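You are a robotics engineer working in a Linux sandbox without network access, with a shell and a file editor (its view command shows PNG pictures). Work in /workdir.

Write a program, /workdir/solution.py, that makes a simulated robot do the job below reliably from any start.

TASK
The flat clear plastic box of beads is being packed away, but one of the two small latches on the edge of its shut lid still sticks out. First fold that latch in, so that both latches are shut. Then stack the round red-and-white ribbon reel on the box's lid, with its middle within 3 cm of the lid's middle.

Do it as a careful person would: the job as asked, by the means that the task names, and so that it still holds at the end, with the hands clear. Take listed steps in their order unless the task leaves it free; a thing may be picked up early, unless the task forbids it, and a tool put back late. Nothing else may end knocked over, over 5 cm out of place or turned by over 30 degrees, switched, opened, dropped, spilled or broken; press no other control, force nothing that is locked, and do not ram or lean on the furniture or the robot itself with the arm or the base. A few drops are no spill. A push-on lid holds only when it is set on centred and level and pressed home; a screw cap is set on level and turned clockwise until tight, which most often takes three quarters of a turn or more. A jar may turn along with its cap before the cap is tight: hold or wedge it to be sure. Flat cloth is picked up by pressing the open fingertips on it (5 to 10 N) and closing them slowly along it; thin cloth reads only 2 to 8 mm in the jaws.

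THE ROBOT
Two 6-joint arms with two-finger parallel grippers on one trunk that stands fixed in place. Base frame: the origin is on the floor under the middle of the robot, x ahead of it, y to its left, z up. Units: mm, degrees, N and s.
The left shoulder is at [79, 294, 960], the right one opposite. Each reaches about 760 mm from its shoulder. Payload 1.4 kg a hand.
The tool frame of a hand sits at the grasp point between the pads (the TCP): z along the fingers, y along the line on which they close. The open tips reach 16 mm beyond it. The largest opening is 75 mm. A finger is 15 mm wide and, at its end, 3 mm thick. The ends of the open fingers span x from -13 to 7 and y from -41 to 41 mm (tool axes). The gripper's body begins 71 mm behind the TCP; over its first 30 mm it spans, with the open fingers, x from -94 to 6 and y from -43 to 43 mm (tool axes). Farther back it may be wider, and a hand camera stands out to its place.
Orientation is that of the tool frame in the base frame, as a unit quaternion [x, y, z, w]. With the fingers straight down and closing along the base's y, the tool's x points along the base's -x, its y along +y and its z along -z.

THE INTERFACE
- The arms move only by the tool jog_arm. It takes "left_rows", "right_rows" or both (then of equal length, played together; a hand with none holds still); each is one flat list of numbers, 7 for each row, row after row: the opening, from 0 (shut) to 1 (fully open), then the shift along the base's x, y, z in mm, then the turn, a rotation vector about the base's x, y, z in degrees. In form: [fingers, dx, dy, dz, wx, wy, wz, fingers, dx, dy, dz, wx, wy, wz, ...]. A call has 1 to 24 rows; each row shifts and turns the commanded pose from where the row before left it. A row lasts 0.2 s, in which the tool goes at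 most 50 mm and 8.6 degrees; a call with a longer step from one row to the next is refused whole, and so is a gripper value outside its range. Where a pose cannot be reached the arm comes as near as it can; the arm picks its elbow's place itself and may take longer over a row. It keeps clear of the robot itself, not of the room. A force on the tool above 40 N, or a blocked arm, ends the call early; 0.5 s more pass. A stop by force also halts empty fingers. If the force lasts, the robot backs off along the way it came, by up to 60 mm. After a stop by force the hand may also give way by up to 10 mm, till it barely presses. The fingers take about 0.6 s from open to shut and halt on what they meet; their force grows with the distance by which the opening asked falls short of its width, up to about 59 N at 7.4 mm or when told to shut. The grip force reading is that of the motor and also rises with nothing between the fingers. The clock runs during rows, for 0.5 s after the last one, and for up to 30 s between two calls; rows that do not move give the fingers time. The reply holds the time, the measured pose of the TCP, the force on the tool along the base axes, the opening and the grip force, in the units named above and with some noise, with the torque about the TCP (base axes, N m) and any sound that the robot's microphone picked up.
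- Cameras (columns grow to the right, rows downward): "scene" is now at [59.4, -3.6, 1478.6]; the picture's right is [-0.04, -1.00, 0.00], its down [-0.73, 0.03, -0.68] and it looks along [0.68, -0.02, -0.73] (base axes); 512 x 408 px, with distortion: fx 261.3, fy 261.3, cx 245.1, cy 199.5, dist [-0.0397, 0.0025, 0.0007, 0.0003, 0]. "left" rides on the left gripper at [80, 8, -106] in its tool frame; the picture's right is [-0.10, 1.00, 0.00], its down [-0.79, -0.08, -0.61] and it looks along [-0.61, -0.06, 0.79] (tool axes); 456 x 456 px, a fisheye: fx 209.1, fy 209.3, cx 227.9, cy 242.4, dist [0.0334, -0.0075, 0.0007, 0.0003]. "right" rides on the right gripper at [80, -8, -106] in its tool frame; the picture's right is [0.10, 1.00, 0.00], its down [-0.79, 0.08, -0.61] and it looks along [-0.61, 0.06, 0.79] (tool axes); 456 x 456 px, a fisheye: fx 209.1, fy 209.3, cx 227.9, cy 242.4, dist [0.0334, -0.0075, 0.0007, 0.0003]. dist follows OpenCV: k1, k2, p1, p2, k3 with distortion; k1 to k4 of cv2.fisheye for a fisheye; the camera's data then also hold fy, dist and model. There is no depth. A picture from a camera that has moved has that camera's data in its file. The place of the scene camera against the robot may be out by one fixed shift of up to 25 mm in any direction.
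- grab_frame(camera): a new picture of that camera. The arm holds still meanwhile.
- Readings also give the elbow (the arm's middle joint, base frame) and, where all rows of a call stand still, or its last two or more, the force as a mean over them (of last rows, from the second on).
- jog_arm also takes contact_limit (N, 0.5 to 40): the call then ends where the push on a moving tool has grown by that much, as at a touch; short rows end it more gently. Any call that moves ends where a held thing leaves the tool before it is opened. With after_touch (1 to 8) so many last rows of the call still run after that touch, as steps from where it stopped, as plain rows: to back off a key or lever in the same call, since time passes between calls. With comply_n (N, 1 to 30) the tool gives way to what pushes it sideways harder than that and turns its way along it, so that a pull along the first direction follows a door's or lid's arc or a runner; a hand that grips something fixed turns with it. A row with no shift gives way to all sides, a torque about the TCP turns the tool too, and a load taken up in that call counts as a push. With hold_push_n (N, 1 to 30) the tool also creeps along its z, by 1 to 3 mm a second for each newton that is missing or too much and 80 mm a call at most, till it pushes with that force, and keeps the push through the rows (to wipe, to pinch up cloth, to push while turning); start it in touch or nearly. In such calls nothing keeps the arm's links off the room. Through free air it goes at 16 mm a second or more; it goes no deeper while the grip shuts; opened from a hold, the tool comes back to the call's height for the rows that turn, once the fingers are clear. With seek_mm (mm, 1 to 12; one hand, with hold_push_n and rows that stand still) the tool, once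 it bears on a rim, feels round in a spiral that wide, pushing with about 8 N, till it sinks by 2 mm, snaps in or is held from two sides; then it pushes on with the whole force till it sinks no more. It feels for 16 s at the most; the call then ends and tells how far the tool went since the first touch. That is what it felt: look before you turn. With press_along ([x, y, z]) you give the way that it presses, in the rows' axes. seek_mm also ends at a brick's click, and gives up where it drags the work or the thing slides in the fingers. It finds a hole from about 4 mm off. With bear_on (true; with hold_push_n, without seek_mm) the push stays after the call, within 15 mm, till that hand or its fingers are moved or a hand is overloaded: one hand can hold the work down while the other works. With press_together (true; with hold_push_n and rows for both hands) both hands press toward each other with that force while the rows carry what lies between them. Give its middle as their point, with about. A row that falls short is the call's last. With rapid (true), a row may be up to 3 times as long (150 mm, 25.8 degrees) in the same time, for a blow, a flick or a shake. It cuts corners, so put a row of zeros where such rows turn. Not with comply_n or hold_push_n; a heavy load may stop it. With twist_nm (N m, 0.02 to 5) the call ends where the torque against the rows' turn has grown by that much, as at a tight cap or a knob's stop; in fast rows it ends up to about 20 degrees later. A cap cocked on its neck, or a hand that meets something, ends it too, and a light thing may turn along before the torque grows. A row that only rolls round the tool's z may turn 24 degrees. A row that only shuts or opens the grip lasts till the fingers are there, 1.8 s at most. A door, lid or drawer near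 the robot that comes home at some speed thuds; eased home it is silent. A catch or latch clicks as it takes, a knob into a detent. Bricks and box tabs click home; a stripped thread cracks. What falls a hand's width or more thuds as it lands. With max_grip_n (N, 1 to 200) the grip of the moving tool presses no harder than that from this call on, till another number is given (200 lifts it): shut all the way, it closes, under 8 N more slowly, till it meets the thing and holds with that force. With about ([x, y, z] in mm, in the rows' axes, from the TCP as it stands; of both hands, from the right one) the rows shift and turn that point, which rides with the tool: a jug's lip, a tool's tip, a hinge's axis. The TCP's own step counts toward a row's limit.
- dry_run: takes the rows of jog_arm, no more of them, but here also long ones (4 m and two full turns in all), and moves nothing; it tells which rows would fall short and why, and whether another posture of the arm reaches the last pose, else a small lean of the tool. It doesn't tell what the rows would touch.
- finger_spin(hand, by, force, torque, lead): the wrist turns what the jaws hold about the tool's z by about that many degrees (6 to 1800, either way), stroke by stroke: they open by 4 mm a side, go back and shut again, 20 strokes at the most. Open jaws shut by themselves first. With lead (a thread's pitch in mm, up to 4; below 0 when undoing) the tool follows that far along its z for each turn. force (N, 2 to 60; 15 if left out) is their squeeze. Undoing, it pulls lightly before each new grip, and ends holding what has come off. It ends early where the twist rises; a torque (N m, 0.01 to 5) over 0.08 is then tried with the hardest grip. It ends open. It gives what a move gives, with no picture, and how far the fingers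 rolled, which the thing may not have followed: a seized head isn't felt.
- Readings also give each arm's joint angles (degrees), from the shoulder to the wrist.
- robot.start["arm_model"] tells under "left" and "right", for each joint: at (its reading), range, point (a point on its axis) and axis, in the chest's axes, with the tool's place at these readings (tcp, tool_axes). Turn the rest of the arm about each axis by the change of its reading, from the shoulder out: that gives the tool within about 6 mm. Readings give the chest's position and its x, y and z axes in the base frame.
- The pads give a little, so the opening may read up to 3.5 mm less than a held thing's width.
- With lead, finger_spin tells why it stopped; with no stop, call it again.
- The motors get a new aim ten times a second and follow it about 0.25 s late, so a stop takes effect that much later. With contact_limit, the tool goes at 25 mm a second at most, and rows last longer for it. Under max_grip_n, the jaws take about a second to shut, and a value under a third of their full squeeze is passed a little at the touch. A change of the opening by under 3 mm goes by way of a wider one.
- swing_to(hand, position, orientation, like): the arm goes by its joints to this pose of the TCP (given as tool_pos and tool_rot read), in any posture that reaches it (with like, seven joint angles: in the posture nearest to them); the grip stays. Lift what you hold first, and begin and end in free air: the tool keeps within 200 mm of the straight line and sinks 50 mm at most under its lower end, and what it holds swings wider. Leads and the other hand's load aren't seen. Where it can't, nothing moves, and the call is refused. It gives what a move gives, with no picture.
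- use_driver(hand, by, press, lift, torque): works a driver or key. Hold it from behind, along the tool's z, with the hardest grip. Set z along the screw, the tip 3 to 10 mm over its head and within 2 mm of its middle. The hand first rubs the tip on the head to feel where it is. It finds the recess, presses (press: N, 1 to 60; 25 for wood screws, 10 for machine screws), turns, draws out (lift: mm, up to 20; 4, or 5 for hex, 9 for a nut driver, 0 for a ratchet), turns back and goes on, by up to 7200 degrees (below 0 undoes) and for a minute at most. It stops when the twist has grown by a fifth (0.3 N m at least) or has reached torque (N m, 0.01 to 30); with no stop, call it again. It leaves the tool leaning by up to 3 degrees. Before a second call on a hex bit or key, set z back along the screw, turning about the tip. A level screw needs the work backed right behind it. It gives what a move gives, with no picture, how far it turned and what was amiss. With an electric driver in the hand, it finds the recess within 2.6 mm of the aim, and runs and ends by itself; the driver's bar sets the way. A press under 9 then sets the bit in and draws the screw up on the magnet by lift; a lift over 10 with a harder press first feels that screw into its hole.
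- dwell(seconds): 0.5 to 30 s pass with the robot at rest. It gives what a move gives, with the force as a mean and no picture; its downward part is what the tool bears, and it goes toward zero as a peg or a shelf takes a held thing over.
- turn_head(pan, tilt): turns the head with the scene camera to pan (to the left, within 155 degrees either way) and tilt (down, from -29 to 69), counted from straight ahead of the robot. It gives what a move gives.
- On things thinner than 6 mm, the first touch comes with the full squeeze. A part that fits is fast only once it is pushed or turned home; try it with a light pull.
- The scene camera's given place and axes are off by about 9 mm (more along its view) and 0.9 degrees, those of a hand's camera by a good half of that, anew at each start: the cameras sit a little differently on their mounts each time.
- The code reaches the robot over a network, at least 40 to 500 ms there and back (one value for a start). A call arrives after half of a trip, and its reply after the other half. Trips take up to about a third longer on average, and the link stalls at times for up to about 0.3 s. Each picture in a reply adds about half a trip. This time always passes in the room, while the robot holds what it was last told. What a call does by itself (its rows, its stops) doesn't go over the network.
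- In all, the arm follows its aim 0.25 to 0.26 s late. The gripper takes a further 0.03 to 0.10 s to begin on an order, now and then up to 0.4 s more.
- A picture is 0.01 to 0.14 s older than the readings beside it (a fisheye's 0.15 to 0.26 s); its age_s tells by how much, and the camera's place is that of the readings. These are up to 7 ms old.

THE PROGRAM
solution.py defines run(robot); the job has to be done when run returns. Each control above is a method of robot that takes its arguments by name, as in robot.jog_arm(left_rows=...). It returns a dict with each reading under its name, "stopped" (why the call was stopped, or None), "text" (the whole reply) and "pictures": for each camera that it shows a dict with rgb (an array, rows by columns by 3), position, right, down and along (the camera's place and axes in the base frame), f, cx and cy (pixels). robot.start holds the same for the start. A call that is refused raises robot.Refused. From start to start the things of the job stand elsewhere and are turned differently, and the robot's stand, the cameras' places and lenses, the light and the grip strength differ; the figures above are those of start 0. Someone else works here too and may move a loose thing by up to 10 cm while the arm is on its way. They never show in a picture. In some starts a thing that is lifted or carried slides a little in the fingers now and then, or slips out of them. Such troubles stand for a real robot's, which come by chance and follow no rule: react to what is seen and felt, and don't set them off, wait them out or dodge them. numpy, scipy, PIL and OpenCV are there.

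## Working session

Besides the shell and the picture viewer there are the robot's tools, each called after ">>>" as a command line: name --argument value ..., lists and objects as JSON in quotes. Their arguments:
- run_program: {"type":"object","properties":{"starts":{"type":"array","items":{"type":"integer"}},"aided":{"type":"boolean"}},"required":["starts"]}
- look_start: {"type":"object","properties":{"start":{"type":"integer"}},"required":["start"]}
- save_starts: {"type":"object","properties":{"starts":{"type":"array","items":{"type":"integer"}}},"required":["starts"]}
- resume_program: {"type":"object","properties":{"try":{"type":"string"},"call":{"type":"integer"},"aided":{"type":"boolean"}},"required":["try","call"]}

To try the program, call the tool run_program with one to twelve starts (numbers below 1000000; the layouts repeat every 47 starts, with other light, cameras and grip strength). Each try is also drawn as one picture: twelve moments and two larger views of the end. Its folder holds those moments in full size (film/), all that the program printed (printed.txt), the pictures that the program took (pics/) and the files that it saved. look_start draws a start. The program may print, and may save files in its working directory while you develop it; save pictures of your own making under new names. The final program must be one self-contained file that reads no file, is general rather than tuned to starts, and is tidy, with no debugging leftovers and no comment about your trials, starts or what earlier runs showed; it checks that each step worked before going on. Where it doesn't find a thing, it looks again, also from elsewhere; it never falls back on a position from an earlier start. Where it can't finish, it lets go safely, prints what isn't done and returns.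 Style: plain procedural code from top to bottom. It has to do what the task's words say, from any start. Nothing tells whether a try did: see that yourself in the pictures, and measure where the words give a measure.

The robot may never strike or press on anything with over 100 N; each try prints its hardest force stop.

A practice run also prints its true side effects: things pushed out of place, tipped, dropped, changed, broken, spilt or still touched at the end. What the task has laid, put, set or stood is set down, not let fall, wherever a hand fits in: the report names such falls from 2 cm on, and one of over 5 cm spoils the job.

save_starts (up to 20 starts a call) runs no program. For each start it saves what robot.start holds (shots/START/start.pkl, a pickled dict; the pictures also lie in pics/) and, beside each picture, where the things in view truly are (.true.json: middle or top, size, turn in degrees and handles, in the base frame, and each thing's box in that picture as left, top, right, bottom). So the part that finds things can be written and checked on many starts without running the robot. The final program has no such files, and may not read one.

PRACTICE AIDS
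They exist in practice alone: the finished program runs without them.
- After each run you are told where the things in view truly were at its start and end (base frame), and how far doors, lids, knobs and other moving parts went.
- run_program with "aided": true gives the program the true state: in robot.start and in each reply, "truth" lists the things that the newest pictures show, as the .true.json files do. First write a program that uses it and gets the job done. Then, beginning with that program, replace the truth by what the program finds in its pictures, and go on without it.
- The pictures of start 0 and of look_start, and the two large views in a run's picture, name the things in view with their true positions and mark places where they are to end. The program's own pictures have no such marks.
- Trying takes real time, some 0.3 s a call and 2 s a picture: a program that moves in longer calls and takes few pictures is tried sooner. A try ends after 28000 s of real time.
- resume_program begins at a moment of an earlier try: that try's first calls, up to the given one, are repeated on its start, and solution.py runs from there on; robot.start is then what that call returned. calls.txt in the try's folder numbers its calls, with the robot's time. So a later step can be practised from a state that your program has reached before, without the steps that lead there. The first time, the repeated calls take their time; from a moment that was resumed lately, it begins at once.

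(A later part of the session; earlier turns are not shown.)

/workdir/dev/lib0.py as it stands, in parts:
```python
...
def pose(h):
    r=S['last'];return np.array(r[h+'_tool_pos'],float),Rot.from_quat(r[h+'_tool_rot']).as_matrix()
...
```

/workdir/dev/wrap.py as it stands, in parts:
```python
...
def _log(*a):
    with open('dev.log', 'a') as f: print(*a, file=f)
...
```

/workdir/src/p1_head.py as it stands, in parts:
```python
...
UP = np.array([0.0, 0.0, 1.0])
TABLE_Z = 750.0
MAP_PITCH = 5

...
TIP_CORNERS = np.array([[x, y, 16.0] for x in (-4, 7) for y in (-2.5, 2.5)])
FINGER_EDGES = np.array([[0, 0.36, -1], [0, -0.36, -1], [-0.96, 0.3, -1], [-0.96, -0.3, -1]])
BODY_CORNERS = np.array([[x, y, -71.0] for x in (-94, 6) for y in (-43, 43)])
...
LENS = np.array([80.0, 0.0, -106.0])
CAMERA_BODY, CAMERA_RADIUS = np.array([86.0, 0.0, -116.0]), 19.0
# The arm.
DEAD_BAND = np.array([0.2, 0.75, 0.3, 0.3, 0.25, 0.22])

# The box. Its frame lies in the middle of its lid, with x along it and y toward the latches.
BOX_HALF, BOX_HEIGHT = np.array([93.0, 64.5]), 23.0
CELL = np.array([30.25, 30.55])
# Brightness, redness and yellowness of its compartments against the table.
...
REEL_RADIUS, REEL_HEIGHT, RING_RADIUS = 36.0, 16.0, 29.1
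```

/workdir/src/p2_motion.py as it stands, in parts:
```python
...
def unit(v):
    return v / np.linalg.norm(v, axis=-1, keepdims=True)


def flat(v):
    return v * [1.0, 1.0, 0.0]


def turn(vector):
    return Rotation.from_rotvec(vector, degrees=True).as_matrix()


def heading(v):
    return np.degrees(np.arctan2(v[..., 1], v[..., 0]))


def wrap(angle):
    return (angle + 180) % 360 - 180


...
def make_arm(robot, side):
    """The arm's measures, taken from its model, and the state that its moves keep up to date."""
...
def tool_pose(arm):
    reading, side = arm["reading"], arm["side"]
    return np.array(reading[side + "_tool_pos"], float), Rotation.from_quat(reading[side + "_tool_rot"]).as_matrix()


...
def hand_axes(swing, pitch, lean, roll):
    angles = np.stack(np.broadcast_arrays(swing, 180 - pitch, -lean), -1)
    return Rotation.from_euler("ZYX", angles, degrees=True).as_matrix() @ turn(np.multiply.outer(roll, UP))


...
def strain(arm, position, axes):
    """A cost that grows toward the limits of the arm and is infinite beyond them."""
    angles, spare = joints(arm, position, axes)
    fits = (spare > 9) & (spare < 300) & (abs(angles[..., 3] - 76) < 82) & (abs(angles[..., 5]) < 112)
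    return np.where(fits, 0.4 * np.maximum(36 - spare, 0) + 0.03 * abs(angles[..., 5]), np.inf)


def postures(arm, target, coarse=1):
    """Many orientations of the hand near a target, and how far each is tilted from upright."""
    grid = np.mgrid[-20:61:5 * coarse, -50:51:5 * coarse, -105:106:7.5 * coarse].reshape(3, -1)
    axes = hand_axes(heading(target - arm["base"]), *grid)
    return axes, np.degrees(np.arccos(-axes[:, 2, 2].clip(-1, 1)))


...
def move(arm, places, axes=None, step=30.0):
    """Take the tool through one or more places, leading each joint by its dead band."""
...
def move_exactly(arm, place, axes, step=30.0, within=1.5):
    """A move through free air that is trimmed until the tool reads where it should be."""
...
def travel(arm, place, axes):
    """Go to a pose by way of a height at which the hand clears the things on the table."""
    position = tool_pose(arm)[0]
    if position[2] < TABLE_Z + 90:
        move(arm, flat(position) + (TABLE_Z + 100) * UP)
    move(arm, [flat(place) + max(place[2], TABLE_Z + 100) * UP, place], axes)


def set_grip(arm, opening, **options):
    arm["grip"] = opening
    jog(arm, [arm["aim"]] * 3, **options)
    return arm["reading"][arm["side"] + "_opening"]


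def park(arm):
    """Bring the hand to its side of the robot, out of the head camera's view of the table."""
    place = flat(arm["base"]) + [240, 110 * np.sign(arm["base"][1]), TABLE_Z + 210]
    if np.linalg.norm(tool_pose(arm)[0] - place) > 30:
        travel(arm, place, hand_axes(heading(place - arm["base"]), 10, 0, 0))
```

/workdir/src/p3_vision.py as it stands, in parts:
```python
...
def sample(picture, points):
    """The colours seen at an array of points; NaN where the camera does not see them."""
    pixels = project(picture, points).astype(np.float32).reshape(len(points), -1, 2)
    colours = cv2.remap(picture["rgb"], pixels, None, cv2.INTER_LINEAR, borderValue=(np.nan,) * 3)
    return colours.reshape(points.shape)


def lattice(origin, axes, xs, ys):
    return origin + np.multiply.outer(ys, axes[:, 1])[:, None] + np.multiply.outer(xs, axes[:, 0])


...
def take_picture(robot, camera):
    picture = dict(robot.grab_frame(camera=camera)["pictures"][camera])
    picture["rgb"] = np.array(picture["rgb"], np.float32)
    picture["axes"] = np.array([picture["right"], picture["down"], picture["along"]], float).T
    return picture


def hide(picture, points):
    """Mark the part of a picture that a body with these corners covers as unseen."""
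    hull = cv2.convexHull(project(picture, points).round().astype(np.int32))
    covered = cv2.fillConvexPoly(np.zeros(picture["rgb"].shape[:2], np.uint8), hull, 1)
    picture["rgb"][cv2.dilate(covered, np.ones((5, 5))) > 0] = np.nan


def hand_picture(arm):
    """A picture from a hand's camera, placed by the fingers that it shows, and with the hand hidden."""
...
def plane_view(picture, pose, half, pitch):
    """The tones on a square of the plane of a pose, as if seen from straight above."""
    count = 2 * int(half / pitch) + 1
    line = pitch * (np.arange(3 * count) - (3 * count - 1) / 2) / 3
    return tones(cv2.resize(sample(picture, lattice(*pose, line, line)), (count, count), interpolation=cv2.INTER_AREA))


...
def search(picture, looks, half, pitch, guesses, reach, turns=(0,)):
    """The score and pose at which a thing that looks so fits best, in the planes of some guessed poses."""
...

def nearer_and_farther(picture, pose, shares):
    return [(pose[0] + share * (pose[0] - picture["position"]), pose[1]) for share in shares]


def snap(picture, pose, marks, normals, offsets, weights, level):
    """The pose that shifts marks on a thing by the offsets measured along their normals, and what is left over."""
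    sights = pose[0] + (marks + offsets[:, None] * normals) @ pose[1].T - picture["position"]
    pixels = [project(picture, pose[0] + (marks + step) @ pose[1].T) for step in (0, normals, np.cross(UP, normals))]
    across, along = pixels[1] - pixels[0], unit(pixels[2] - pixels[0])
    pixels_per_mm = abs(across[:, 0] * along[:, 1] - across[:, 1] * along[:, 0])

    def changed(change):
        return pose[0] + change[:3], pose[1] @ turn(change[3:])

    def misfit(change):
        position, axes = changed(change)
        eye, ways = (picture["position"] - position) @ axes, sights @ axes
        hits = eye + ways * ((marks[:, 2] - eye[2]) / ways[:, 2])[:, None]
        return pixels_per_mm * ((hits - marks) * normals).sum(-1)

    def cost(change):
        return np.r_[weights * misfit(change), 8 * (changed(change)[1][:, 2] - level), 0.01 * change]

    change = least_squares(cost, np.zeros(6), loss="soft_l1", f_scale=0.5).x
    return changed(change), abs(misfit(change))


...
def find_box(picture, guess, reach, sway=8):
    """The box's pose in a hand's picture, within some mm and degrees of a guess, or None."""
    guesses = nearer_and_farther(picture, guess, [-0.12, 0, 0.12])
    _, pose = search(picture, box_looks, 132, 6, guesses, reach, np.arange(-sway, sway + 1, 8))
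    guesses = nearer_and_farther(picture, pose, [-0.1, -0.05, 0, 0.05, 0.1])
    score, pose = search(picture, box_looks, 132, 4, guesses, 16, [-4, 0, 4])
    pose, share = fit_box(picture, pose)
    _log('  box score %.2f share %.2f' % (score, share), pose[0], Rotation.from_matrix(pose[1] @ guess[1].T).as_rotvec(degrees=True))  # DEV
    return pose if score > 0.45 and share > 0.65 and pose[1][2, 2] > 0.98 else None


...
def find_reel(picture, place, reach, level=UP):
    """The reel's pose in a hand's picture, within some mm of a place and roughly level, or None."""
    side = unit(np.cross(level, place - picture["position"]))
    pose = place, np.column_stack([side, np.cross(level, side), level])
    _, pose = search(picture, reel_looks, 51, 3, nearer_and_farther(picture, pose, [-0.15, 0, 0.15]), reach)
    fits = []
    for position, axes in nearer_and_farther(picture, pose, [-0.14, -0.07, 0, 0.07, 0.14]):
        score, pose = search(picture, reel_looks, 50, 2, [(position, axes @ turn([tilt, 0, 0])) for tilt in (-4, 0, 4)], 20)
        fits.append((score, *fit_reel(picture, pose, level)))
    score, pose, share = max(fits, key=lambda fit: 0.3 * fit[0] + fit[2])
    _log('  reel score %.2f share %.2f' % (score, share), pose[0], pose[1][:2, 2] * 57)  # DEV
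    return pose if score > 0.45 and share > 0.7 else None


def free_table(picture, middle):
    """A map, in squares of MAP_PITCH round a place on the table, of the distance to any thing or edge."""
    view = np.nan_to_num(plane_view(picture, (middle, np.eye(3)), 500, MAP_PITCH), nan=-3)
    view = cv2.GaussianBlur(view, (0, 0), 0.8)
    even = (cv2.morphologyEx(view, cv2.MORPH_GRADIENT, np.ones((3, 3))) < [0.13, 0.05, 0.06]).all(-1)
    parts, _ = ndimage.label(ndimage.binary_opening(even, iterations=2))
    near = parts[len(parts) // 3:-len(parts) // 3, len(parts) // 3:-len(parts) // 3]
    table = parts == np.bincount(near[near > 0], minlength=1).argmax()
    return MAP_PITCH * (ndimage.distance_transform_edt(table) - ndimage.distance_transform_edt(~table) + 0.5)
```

View /tmp/a.png

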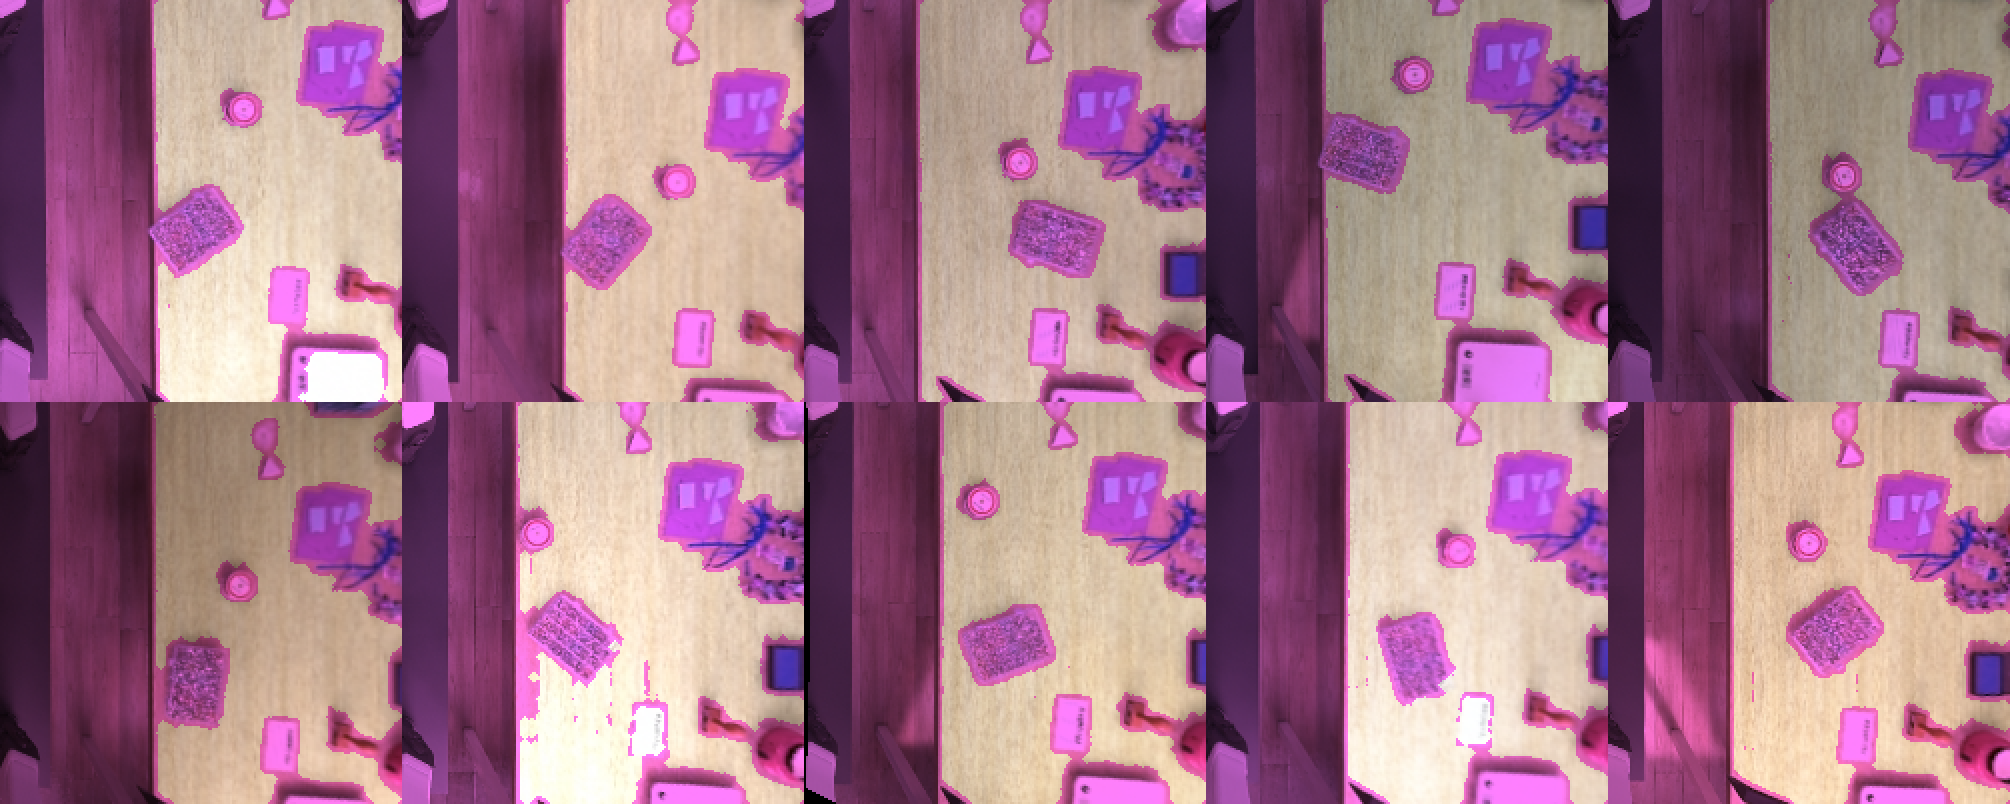

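```bash
cd /workdir; python3 - <<'E'
s=open('src/p3_vision.py').read()
i=s.index('def nearer_and_farther');j=s.index('def snap(')
s=s[:i]+'''def nearer_and_farther(picture, pose, rise, step):
    """Poses along the line of sight, up to some mm higher or lower, in steps of apparent size."""
    sight = pose[0] - picture["position"]
    count = np.ceil(min(rise / max(-sight[2], 1), 0.35) / step)
    return [(picture["position"] + np.exp(step * k) * sight, pose[1]) for k in np.arange(-count, count + 1)]


'''+s[j:]
s=s.replace("(picture, guess, [-0.12, 0, 0.12])","(picture, guess, 15, 0.12)").replace("(picture, pose, [-0.1, -0.05, 0, 0.05, 0.1])","(picture, pose, 15, 0.05)")
s=s.replace("(picture, pose, [-0.15, 0, 0.15])","(picture, pose, 15, 0.13)").replace("(picture, pose, [-0.14, -0.07, 0, 0.07, 0.14])","(picture, pose, 20, 0.07)")
i=s.index('def free_table')
s=s[:i]+'''def sticking_out(picture, box, along):
    """How plainly a pale tab stands out from the lid's edge at a latch: about 1 if open and 0 if shut."""
    def paleness(xs, ys):
        red, _, blue = np.log(sample(picture, lattice(box[0] - 3 * box[1][:, 2], box[1], xs, ys)) + 12).mean((0, 1))
        return 1.5 * blue - red

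    def contrast(ys):
        xs = along + np.arange(-4, 5)
        return paleness(xs, ys) - np.fmax(paleness(xs - 16, ys), paleness(xs + 16, ys))

    root, end = (contrast(BOX_HALF[1] + start + np.arange(4)) for start in (0.5, 7))
    _log('  latch %d root %.3f end %.3f' % (along, root, end))  # DEV
    return end / max(root, end, 0.03)


def free_table(picture, box):
    """A map round the box of the distance to any other thing or edge, and where the table's front edge is."""
    middle = flat(box[0]) + TABLE_Z * UP
    view = cv2.GaussianBlur(np.nan_to_num(plane_view(picture, (middle, np.eye(3)), MAP_HALF, MAP_PITCH), nan=-3), (0, 0), 0.8)
    even = (cv2.morphologyEx(view, cv2.MORPH_GRADIENT, np.ones((3, 3))) < [0.13, 0.05, 0.06]).all(-1)
    line = np.arange(-MAP_HALF, MAP_HALF + 1, MAP_PITCH)
    from_box = (abs(lattice(0, box[1].T, line, line)[..., :2]) - BOX_HALF).max(-1)
    parts, _ = ndimage.label(ndimage.binary_opening(even, iterations=2))
    table = parts == np.bincount(parts[(parts > 0) & (from_box < 100)], minlength=1).argmax()
    front = middle[0] + line[(table.mean(0) > 0.2).argmax()]
    free = ndimage.median_filter(table, 5) | (from_box < 25) | (middle[0] + line < front + 15)
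    return MAP_PITCH * (ndimage.distance_transform_edt(free) - ndimage.distance_transform_edt(~free)), front
'''
open('src/p3_vision.py','w').write(s)
s=open('src/p1_head.py').read()
s=s.replace("MAP_PITCH = 5","MAP_HALF, MAP_PITCH = 500, 5\nHEAD_VIEWS = [(0, 52), (0, 40), (25, 48), (-25, 48)]")
s=s.replace("0.25, 0.22])\n","""0.25, 0.22])
# How far from its base an arm can fold a latch or push a wall, by the angle that the wall faces away from it.
FOLD_REACH = [60, 90, 120, 150, 180], [712, 692, 635, 520, 440]
PUSH_REACH = [90, 120, 165], [712, 688, 630]
""")
s=s.replace("CELL =","LATCHES = -50.5, 50.5\nCELL =").replace("LENS =","PAD = np.array([-1.0, 0.0, 5.0])\nLENS =")
open('src/p1_head.py','w').write(s)
E
cat > src/p4_plan.py <<'E'


# ---------------------------------------------------------------- plans

def plan_view(arms, box):
    """The arm and pose from which a hand camera looks squarely down on the box and its latches."""
    plans = []
    for arm in arms:
        axes, tilt = postures(arm, box[0], 2)
        sight = axes @ unit(np.array([-0.07, 0, 1])) * 230
        places = box[0] - sight - axes @ LENS
        beyond_latches = (-sight @ box[1][:, 1] - BOX_HALF[1]).clip(0)
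        cost = tilt + 0.5 * beyond_latches + strain(arm, places, axes) + 2 * (box[0][2] + 50 - places[:, 2]).clip(0)
        plans.append((cost.min(), arm, places[cost.argmin()], axes[cost.argmin()]))
    return min(plans, key=lambda plan: plan[0])


def leading_tip(axes, outward):
    """The part of the shut fingertips, from the TCP, that meets a face with this outward normal first."""
    corners = np.einsum("...ij,kj->...ki", axes, TIP_CORNERS)
    weights = np.exp(-(corners - corners.mean(-2, keepdims=True)) @ outward)[..., None]
    return (weights * corners).sum(-2) / weights.sum(-2)


def overhang(axes, wall_axes):
    """By how many degrees the shut fingers lean over a wall."""
    edges = np.einsum("...ij,kj->...ki", wall_axes.T @ axes, FINGER_EDGES)
    return np.degrees(np.arctan2(-edges[..., 1], edges[..., 2])).max(-1)


def headroom(axes):
    """How far the hand's body and its camera are above the fingertips."""
    body = np.minimum((axes[..., 2, :] @ BODY_CORNERS.T).min(-1), axes[..., 2, :] @ CAMERA_BODY - CAMERA_RADIUS)
    return body - (axes[..., 2, :] @ TIP_CORNERS.T).mean(-1)


def wall_pose(box, spot, facing):
    """The frame at a spot on the lid's edge, with y pointing outward; both are complex numbers in the box's frame."""
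    return box[0] + box[1] @ [spot.real, spot.imag, 0], box[1] @ turn((np.angle(facing, deg=True) - 90) * UP)


def plan_stroke(arms, wall, path, most_overhang):
    """The cost, arm and orientation with which the shut fingertips can follow a path in a wall's frame."""
    plans = []
    for arm in arms:
        axes, tilt = postures(arm, wall[0])
        lean = overhang(axes, wall[1])
        cost = tilt + 2 * (lean + 4).clip(0) + (-lean - 15).clip(0)
        cost[(lean > most_overhang) | (headroom(wall[1].T @ axes) < 22)] = np.inf
        tips = leading_tip(axes, wall[1][:, 1])
        cost += np.max([strain(arm, wall[0] + wall[1] @ point - tips, axes) for point in path], 0)
        plans.append((cost.min(), arm, axes[cost.argmin()]))
    return min(plans, key=lambda plan: plan[0])


def plan_press(arms, places):
    """The cost, arm and orientation with which the shut fingertips can press down at all these places."""
    plans = []
    for arm in arms:
        axes, tilt = postures(arm, places[0])
        cost = tilt + np.max([strain(arm, place - leading_tip(axes, UP), axes) for place in places], 0)
        cost += 0.5 * (50 - headroom(axes)).clip(0)
        cost[places[0][2] + headroom(axes) < TABLE_Z + BOX_HEIGHT + 12] = np.inf
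        plans.append((cost.min(), arm, axes[cost.argmin()]))
    return min(plans, key=lambda plan: plan[0])


def plan_carry(arms, reel, box):
    """The cost and arm to stack the reel, the hand's orientation at both ends, and how far it sets it down short."""
    plans = []
    for arm in arms:
        tilt, swerve, more_tilt, short = np.mgrid[10:46:2.5, -60:61:10, 0:9:4, 0:49:4].reshape(4, -1)
        out = unit(flat(box[0] - arm["base"]))
        picking = hand_axes(heading(reel - arm["base"]) + swerve, tilt, 0, 0)
        putting = hand_axes(heading(out), tilt + more_tilt, 0, 0)
        pick, put = reel - picking @ PAD, box[0] + REEL_HEIGHT * UP - np.outer(short, out) - putting @ PAD
        cost = 0.3 * abs(tilt - 22) + 0.1 * abs(swerve) + 0.6 * more_tilt + 1.5 * short
        cost += np.maximum(strain(arm, pick - 5 * UP, picking), strain(arm, pick - 60 * picking[..., 2], picking))
        cost += strain(arm, put - 5 * UP, putting)
        camera = (pick + picking @ CAMERA_BODY - box[0]) @ box[1]
        over_box = (abs(camera[:, :2]) < BOX_HALF + CAMERA_RADIUS + 25).all(1)
        cost[over_box & (camera[:, 2] < CAMERA_RADIUS + 12)] = np.inf
        for side in -1, 1:
            finger = (reel + 45 * side * picking[..., 1] - box[0]) @ box[1]
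            cost += 2 * (20 - (abs(finger[:, :2]) - BOX_HALF).max(1)).clip(0, 30)
        best = cost.argmin()
        plans.append((cost[best], arm, picking[best], putting[best], short[best] * out))
    return min(plans, key=lambda plan: plan[0])


def planar(pose):
    """A pose on the table as two complex numbers: its place, and the direction of its x axis."""
    return complex(*pose[0][:2]), np.exp(1j * np.radians(heading(pose[1][:, 0])))


def room_at(work, places):
    """The distance from complex places on the table to the nearest thing other than the box."""
    cells = (places - planar(work["box"])[0] + MAP_HALF * (1 + 1j)) / MAP_PITCH
    return ndimage.map_coordinates(work["room"], [cells.imag, cells.real], order=1, mode="nearest")


def spare_reach(arms, places, facings, limits):
    """The reach that the better arm has to spare at walls with these complex places and outward normals."""
    ways = np.array([complex(*arm["base"][:2]) - places for arm in arms])
    return (np.interp(abs(np.angle(facings / ways, deg=True)), *limits) - abs(ways)).max(0)


def possible_pushes():
    """Rows of spot, facing and stroke for a fingertip, and the shift and turn that these give the box."""
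    (length, width), pushes = BOX_HALF, []
    walls = [(side * complex(x, width), side * 1j) for side in (-1, 1) for x in (-76, -26, 0, 26, 76)]
    walls += [(side * complex(length, y), side) for side in (-1, 1) for y in (-48, -24, 0, 24, 48)]
    for spot, facing in walls:
        for way in -facing * np.exp(1j * np.radians([-20, 0, 20])):
            direction = 1
            for gone in range(5, 81, 5):
                lever = spot * direction
                direction *= np.exp(5j * (way * lever.conjugate()).imag / (TURNING_DRAG ** 2 + abs(lever) ** 2))
                if gone in (15, 25, 40, 60, 80) and abs(np.angle(-way / facing / direction, deg=True)) < 25:
                    pushes.append([spot, facing, gone * way, spot + gone * way - spot * direction, direction])
    return np.array(pushes)


def plan_pushes(work, badness):
    """First pushes (spot, facing, stroke) of the short series that most lessen the badness of the box's pose."""
    pushes = possible_pushes()
    spot, facing, stroke, shift, spin = pushes.T
    rim = np.r_[np.unique(spot), np.add.outer([-BOX_HALF[0], BOX_HALF[0]], [-1j * BOX_HALF[1], 1j * BOX_HALF[1]]).ravel()]
    place, direction = (np.array([[value]]) for value in planar(work["box"]))
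    nearest = min(work["front"] + 60, place.real.item())
    to_beat, outcome = badness(place, direction).item(), np.full(len(pushes), np.inf)
    effort, first = 0, np.arange(len(pushes))
    for _ in range(4):
        touch, outward = place + direction * spot, direction * facing
        place, direction = place + direction * shift, direction * spin
        crowding = (5 - room_at(work, place[..., None] + direction[..., None] * rim)).max(-1).clip(0)
        spare = spare_reach(work["arms"], touch, outward, PUSH_REACH)
        effort = effort + 8 + 0.08 * abs(stroke) + crowding + 2 * (10 - room_at(work, touch + 22 * outward)).clip(0)
        effort = effort + 0.2 * (25 - spare).clip(0)
        spare = np.minimum(spare, spare_reach(work["arms"], place + direction * spot, outward, PUSH_REACH))
        effort[(spare < 0) | (place.real < nearest)] = np.inf
        total, first = effort + badness(place, direction), np.broadcast_to(first, effort.shape)
        np.minimum.at(outcome, first, total)
        kept = np.argsort(total, axis=None)[:250, None]
        place, direction, effort, first = (values.ravel()[kept] for values in (place, direction, effort, first))
    return [pushes[k, :3] for k in np.argsort(outcome)[:20] if outcome[k] < to_beat]


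def plan_slide(work):
    """The shortest slide over free table that brings the reel to where one hand can stack it, or None."""
    reel, box = work["reel"], work["box"]
    for length in range(40, 321, 20):
        for angle in sorted(range(90, 271, 15), key=lambda angle: abs(angle - 180)):
            way = turn(angle * UP)[:, 0]
            track = reel + np.outer(np.arange(10, length + 1, 10), way)
            from_box = np.linalg.norm((abs((track - box[0]) @ box[1])[:, :2] - BOX_HALF).clip(0), axis=1)
            ahead = (track[2:] + REEL_RADIUS * way) @ [1, 1j, 0]
            if (from_box.min() > min(REEL_RADIUS + 20, from_box[0] - 1) and room_at(work, ahead).min() > 5
                    and track[-1, 0] > work["front"] + 50
                    and np.isfinite(plan_carry(work["arms"], track[-1] - 25 * way, box)[0])):
                return length * way
    return None
E
cat > src/p5_task.py <<'E'


# ---------------------------------------------------------------- looking

def reel_corners(pose):
    circle = (REEL_RADIUS + 1) * turn(np.outer(np.arange(0, 360, 15), UP))[:, 0]
    return pose[0] + np.r_[circle, circle - REEL_HEIGHT * UP] @ pose[1].T


def survey(work):
    """Find the box and the reel with the head camera, the hands out of the way. Returns whether that worked."""
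    for arm in work["arms"]:
        park(arm)
    for view in HEAD_VIEWS:
        if view != work["head"]:
            work["robot"].turn_head(pan=view[0], tilt=view[1])
            work["head"] = view
        picture = take_picture(work["robot"], "scene")
        eye = picture["position"] = picture["position"] + work["head_shift"]
        ahead = np.array([400, 0, TABLE_Z])
        reel_score, reel = search(picture, reel_looks, 48, 3, [(ahead + REEL_HEIGHT * UP, np.eye(3))], 520)
        hide(picture, reel_corners(reel))
        box_score, box = search(picture, box_looks, 132, 6, [(ahead + BOX_HEIGHT * UP, np.eye(3))], 500, range(0, 360, 10))
        _, box = search(picture, box_looks, 132, 3, [box], 12, np.arange(-6, 7, 1.5))
        _log('SURVEY reel %.2f box %.2f' % (reel_score, box_score), reel[0], box[0], round(heading(box[1][:, 0])))  # DEV
        if reel_score > 0.42 and box_score > 0.45:
            raised = eye + (reel[0] - eye) * (1 + BOX_HEIGHT / (reel[0] - eye)[2])
            work["stacked"] = (abs((raised - box[0]) @ box[1])[:2] < BOX_HALF).all()
            if work["touched"]:
                (old_place, old_direction), (place, direction) = planar(work["box"]), planar(box)
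                work["shifted"] += place - old_place
                work["turned"] *= direction / old_direction
            work["room"], work["front"] = free_table(picture, box)
            work.update(box=box, reel=raised if work["stacked"] else reel[0], touched=False)
            return True
    return False


def inspect_latches(work):
    """Look at the box from close above. Returns how plainly each latch sticks out, or None."""
    cost, arm, place, axes = plan_view(work["arms"], work["box"])
    if np.isinf(cost):
        return None
    arm["grip"] = 1
    travel(arm, place, axes)
    picture = hand_picture(arm)
    box = find_box(picture, work["box"], 70)
    if box is None:
        return None
    if not work["head_shift"].any():
        shift = work["head_shift"] = flat(box[0] - work["box"][0])
        work.update(box=(work["box"][0] + shift, work["box"][1]), reel=work["reel"] + shift, front=work["front"] + shift[0])
    latches = np.array([sticking_out(picture, box, along) for along in LATCHES])
    return None if np.isnan(latches).any() else latches


# ---------------------------------------------------------------- the box

def approach_wall(work, spot, facing, path, most_overhang):
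    """Bring shut fingers over a spot of the lid's edge. Returns the arm, its axes and the wall as it sees it, or None."""
    box = work["box"]
    wall = wall_pose(box, spot, facing)
    cost, arm, axes = plan_stroke(work["arms"], wall, path, most_overhang)
    _log('APPROACH', spot, facing, cost, arm['side'], overhang(axes, wall[1]))  # DEV
    if np.isinf(cost):
        return None
    arm["grip"] = 0
    for height in 55, 22, 12:
        place = wall[0] + wall[1] @ [0, 12, height] - leading_tip(axes, wall[1][:, 1])
        (travel if height > 50 else move)(arm, place, axes)
        box = find_box(hand_picture(arm), box, 40 if height > 50 else 18)
        if box is None:
            return None
        wall = wall_pose(box, spot, facing)
        if height > 50:
            cost, _, axes = plan_stroke([arm], wall, path, most_overhang + 10)
            _log('  replanned', cost, overhang(axes, wall[1]))  # DEV
            if np.isinf(cost):
                return None
    return arm, axes, (wall[0] - leading_tip(axes, wall[1][:, 1]), wall[1])


def fold_latch(work, along):
    """Wipe a latch down and inward with the fingertips until it clicks. Returns None if they did not get there."""
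    wipe = np.array([[0, 8, 5], [0, 7, -5], [0, 5, -11], [0, 2, -13], [0, -1, -13], [0, -4, -13]])
    ready = approach_wall(work, complex(along, BOX_HALF[1]), 1j, wipe[::2], 10)
    if ready is None:
        return None
    arm, axes, (origin, wall_axes) = ready
    clicks, work["touched"] = arm["clicks"], True
    move_exactly(arm, origin + wall_axes @ wipe[0], axes, 8)
    _log('  at', (tool_pose(arm)[0] - origin) @ wall_axes)  # DEV
    for point in wipe[1:]:
        went = move(arm, origin + wall_axes @ point, axes, 4)
        _log('  at', (tool_pose(arm)[0] - origin) @ wall_axes, 'for', point)  # DEV
        if not went or arm["clicks"] > clicks:
            break
    move(arm, origin + [[0, 11, -7], [0, 12, 30]] @ wall_axes.T, axes, 8)
    return arm["clicks"] > clicks


def push_box(work, badness):
    """Slide the box by one push on its side, toward a pose of less badness. Returns whether there was such a push."""
    for spot, facing, stroke in plan_pushes(work, badness):
        stroke *= 1j / facing
        stroke = np.array([stroke.real, stroke.imag, 0])
        path = np.array([[0, 16, -12], stroke - 12 * UP])
        if np.isfinite(plan_stroke(work["arms"], wall_pose(work["box"], spot, facing), path, 45)[0]):
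            break
    else:
        return False
    _log('PUSH', spot, facing, stroke)  # DEV
    ready = approach_wall(work, spot, facing, path, 45)
    if ready is not None:
        arm, axes, (origin, wall_axes) = ready
        touch = origin + wall_axes @ [0, 11 * np.tan(np.radians(overhang(axes, wall_axes).clip(0, 45))), -12]
        start, end = origin + wall_axes @ path[0], touch + wall_axes @ stroke
        work["touched"] = True
        if move(arm, [start + 20 * wall_axes[:, 2], start], axes, 10) and move(arm, [touch, end], axes, 6):
            move(arm, end + 0.7 * flat(end - tool_pose(arm)[0]).clip(-12, 12), axes, 6)
        _log('  missed', (end - tool_pose(arm)[0]) @ wall_axes)  # DEV
        clear = tool_pose(arm)[0] - 8 * wall_axes @ unit(stroke)
        move(arm, [clear, clear + 40 * UP], axes, 10)
    return True


def shut_latch(work):
    """Fold in the latch that sticks out; where it faces away out of reach, slide the box round first."""
    def reach_at_latch(place, direction):
        return spare_reach(work["arms"], place + direction * complex(along, BOX_HALF[1]), 1j * direction, FOLD_REACH)

    def badness(place, direction):
        return 3 * (margin + 15 - reach_at_latch(place, direction)).clip(0) + 0.15 * displacement(work, place, direction)

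    along, clicked, margin = None, None, 0
    for _ in range(14):
        if not survey(work):
            return False
        if along is None or clicked is not None:
            latches = inspect_latches(work)
            _log('LATCHES', latches, clicked)  # DEV
            if latches is None:
                continue
            if clicked is not None and latches.max() < (0.6 if clicked else 0.3):
                return True
            along, clicked = LATCHES[latches.argmax()], None
        if reach_at_latch(*planar(work["box"])) > margin or not push_box(work, badness):
            clicked = fold_latch(work, along)
            margin += 8
    return False


def displacement(work, place, direction):
    """How far poses are from where the box stood before the hands moved it, with a degree counted as 1.7 mm."""
    now_place, now_direction = planar(work["box"])
    turned = np.angle(work["turned"] * direction / now_direction, deg=True)
    return np.hypot(abs(work["shifted"] + place - now_place), 1.7 * turned)


def put_box_back(work):
    for _ in range(8):
        _log('DISPLACED', work['shifted'], np.angle(work['turned'], deg=True))  # DEV
        if displacement(work, *planar(work["box"])) < 22:
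            break
        if not push_box(work, lambda *pose: 2 * displacement(work, *pose).clip(8)) or not survey(work):
            break
    return displacement(work, *planar(work["box"])) < 48


# ---------------------------------------------------------------- the reel

def slide_reel(work, shift):
    """Slide the reel with the shut fingertips pressed lightly on its top."""
    reel = work["reel"]
    nearest = min(work["arms"], key=lambda arm: np.linalg.norm(reel - arm["base"]))
    for spot in np.outer([0, 8, 16, 24], unit(flat(nearest["base"] - reel))):
        cost, arm, axes = plan_press(work["arms"], [reel + spot, reel + spot + shift])
        if np.isfinite(cost):
            break
    else:
        return
    _log('SLIDE', shift, spot, cost, arm['side'])  # DEV
    arm["grip"] = 0
    spot = spot - leading_tip(axes, UP)
    for height in 60, 25:
        (travel if height > 50 else move)(arm, reel + spot + height * UP, axes)
        seen = find_reel(hand_picture(arm), reel, 45)
        if seen is None:
            return
        reel = seen[0]
    start = reel + spot - 6 * UP
    shift = shift - seen[1][:, 2] * (shift @ seen[1][:, 2])
    move(arm, start, axes, 8)
    end = tool_pose(arm)[0] + shift
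    _log('  pressed', tool_pose(arm)[0] - reel - spot)  # DEV
    if move(arm, [start, start + shift], axes, 8):
        move(arm, [start + shift, start + shift + 0.8 * flat(end - tool_pose(arm)[0]).clip(-20, 20)], axes, 8)
    move(arm, tool_pose(arm)[0] + 30 * UP, axes, 10)


def look_at_lid(arm, box, place, axes):
    """The box as the hand sees it when it is posed for setting the reel down at a place, only higher."""
    travel(arm, place + 85 * UP - axes @ PAD, axes)
    return find_box(hand_picture(arm), box, 45)


def pick_reel(arm, reel, axes):
    """Lower the open fingers behind the reel, slide them along its sides and grip it. Returns whether they hold it."""
    for back, height in (25, 65), (24, 20), (22, -1), (0, -1):
        forward = unit(np.cross(axes[:, 1], UP))
        place = reel - back * forward + height * UP - axes @ PAD
        if height > 50:
            travel(arm, place, axes)
        else:
            move_exactly(arm, place, axes, 10, 2.5)
        _log('  pad from reel', (tool_pose(arm)[0] + tool_pose(arm)[1] @ PAD - reel) @ np.c_[forward, axes[:, 1], UP])  # DEV
        seen = find_reel(hand_picture(arm), reel, 50 if height > 50 else 25)
        if seen is None:
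            return False
        reel, level = seen[0], seen[1][:, 2]
        if height > 50:
            axes = turn(-np.degrees(axes[:, 1] @ level).clip(-5, 5) * forward) @ axes
    _log('  pad from reel', (tool_pose(arm)[0] + tool_pose(arm)[1] @ PAD - reel) @ np.c_[forward, axes[:, 1], UP])  # DEV
    if np.linalg.norm(reel - UP - axes @ PAD - tool_pose(arm)[0]) > 3:
        move_exactly(arm, reel - UP - axes @ PAD, axes, 10, 2.5)
    return set_grip(arm, 0, max_grip_n=25) > 2 * REEL_RADIUS - 12


def holds_reel(arm):
    return arm["grip"] == 0 and arm["reading"][arm["side"] + "_opening"] > REEL_RADIUS


def let_go(arm):
    """Open the fingers and draw them back and up."""
    set_grip(arm, 1)
    position, axes = tool_pose(arm)
    back = position - 15 * unit(np.cross(axes[:, 1], UP))
    move(arm, [back + 8 * UP, back + 45 * UP], axes, 8)


def carry_reel(work, arm, picking, putting, short):
    """Pick the reel up, carry it low over the table and set it down on the lid."""
    arm["grip"] = 1
    box = look_at_lid(arm, work["box"], work["box"][0] - short, putting)
    if box is None:
        return
    if not pick_reel(arm, work["reel"], picking):
        let_go(arm)
        return
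    held, (picked_at, picking) = PAD, tool_pose(arm)
    lifted = picked_at + (15 if work["stacked"] else BOX_HEIGHT + 15) * UP
    move(arm, lifted, picking, 12)
    for _ in range(3):
        rest = box[0] - short + REEL_HEIGHT * UP - putting @ held
        if not holds_reel(arm) or np.linalg.norm(flat(rest - tool_pose(arm)[0])) < 6:
            break
        move(arm, rest + 17 * UP, putting, 20)
        picture, (position, axes) = hand_picture(arm), tool_pose(arm)
        reel = find_reel(picture, position + axes @ held, 20, axes @ picking[2])
        if reel is not None:
            held = (reel[0] - position) @ axes
        hide(picture, reel_corners(reel or (position + axes @ held, np.eye(3))))
        seen = find_box(picture, box, 120, 24)
        _log('  held', held, 'box moved', None if seen is None else seen[0] - box[0])  # DEV
        box = seen or box
    if holds_reel(arm):
        rest = box[0] - short + REEL_HEIGHT * UP - putting @ held
        move(arm, rest - 4 * UP, putting, 5)
        _log('  set down', tool_pose(arm)[0] - rest)  # DEV
    let_go(arm)


def stack_reel(work):
    """Put the reel on the middle of the lid. Returns whether it was seen to lie there."""
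    for attempt in range(10):
        miss = flat(work["box"][0] - work["reel"])
        _log('STACK', work['stacked'], miss)  # DEV
        if work["stacked"] and np.linalg.norm(miss) < 15 + min(attempt, 7):
            return True
        cost, *carry = plan_carry(work["arms"], work["reel"], work["box"])
        _log('  carry', cost, carry[0]['side'], np.degrees(np.arccos([-carry[1][2, 2], -carry[2][2, 2]])), carry[3])  # DEV
        if work["stacked"]:
            slide_reel(work, miss)
        elif np.isfinite(cost):
            carry_reel(work, *carry)
        elif (shift := plan_slide(work)) is not None:
            slide_reel(work, shift)
        if not survey(work):
            return False
    return work["stacked"] and np.linalg.norm(flat(work["box"][0] - work["reel"])) < 27


# ---------------------------------------------------------------- the job

def run(robot):
    arms = [make_arm(robot, side) for side in ("left", "right")]
    work = {"robot": robot, "arms": arms, "head": None, "head_shift": np.zeros(3),
            "touched": False, "shifted": 0j, "turned": 1 + 0j}
    for arm in arms:
        park(arm)
        hand_picture(arm)
        _log('LENS', arm['lens_shift'], arm['clarity'])  # DEV
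    if not shut_latch(work):
        print("Not done: the latch is not shut, and the reel is not stacked.")
        return
    if not put_box_back(work):
        print("Not done: the box is not back in its place.")
    if not stack_reel(work):
        print("Not done: the reel is not on the middle of the lid.")
E
sed -i 's/^LATCHES = .*/&\nTURNING_DRAG = 90.0/' src/p1_head.py
cat > dev/build.sh <<'E'
#!/bin/sh
cd /workdir
if [ "$1" = final ]; then cat src/p1_head.py src/p2_motion.py src/p3_vision.py src/p4_plan.py src/p5_task.py | grep -v '# DEV$' > solution.py
else cat src/p1_head.py src/p2_motion.py src/p3_vision.py src/p4_plan.py src/p5_task.py dev/wrap.py > solution.py; fi
python3 -m py_compile solution.py && wc -l solution.py
E
chmod +x dev/build.sh; dev/build.sh
```

```text
974 solution.py
```

>>> run_program --starts '[0,7]' --aided true

```text
start 0: the program ran to its end; ended at 109 s after 67 calls; force stops 0; side effects: none; picture: runs/015_start0/film.png
truly, at the start (base frame, mm): ribbon reel middle [664.0, -164.0, 758.0], turned 21.0 degrees; bead box middle [540.0, 129.0, 760.0], turned 146.0 degrees; right bead box latch middle [461.0, 102.0, 767.0], turned to -0.0 degrees (shut 0.0, open 70.0); bead box lid middle [540.0, 129.0, 772.0], turned to -0.0 degrees (shut 0.0, open 184.0)
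truly, at the end (base frame, mm): left bead box latch middle [544.0, 46.0, 767.0], turned to 0.0 degrees (shut 0.0, open 70.0); ribbon reel middle [539.0, 129.0, 781.0], turned 44.0 degrees; bead box middle [540.0, 129.0, 760.0], turned 146.0 degrees; right bead box latch middle [461.0, 102.0, 767.0], turned to -0.0 degrees (shut 0.0, open 70.0); bead box lid middle [540.0, 129.0, 772.0], turned to -0.0 degrees (shut 0.0, open 184.0)
truly, parts that move: right bead box latch turns from 0 (shut) to 70 (open) degrees: -0 at the start, -0 to -0 on the way, -0 at the end; bead box lid turns from 0 (shut) to 184 (open) degrees: -0 at the start, -0 to -0 on the way, -0 at the end; left bead box latch turns from 0 (shut) to 70 (open) degrees: 70 at the start, 0 to 70 on the way, 0 at the end; winder crank turns from 0 (shut) to 360 (open) degrees: 0 at the start, 0 to 0 on the way, 0 at the end

start 7: the program ran to its end; ended at 112 s after 64 calls; force stops 0; side effects: none; picture: runs/015_start7/film.png
truly, at the start (base frame, mm): ribbon reel middle [497.0, -203.0, 758.0], turned 40.0 degrees; bead box middle [559.0, 148.0, 760.0], turned 159.0 degrees; bead box lid middle [559.0, 149.0, 772.0], turned to -0.0 degrees (shut 0.0, open 184.0); elastic cord hank middle [616.0, 82.0, 755.0], turned -177.0 degrees
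truly, at the end (base frame, mm): left bead box latch middle [582.0, 69.0, 767.0], turned to -0.0 degrees (shut 0.0, open 70.0); ribbon reel middle [564.0, 149.0, 781.0], turned 67.0 degrees; bead box middle [559.0, 149.0, 760.0], turned 159.0 degrees; right bead box latch middle [488.0, 105.0, 767.0], turned to -0.0 degrees (shut 0.0, open 70.0); bead box lid middle [559.0, 149.0, 772.0], turned to -0.0 degrees (shut 0.0, open 184.0)
truly, parts that move: bead box lid turns from 0 (shut) to 184 (open) degrees: -0 at the start, -0 to -0 on the way, -0 at the end; left bead box latch turns from 0 (shut) to 70 (open) degrees: 70 at the start, -0 to 70 on the way, -0 at the end; right bead box latch turns from 0 (shut) to 70 (open) degrees: -0 at the start, -0 to -0 on the way, -0 at the end; winder crank turns from 0 (shut) to 360 (open) degrees: 0 at the start, 0 to 0 on the way, 0 at the end
```

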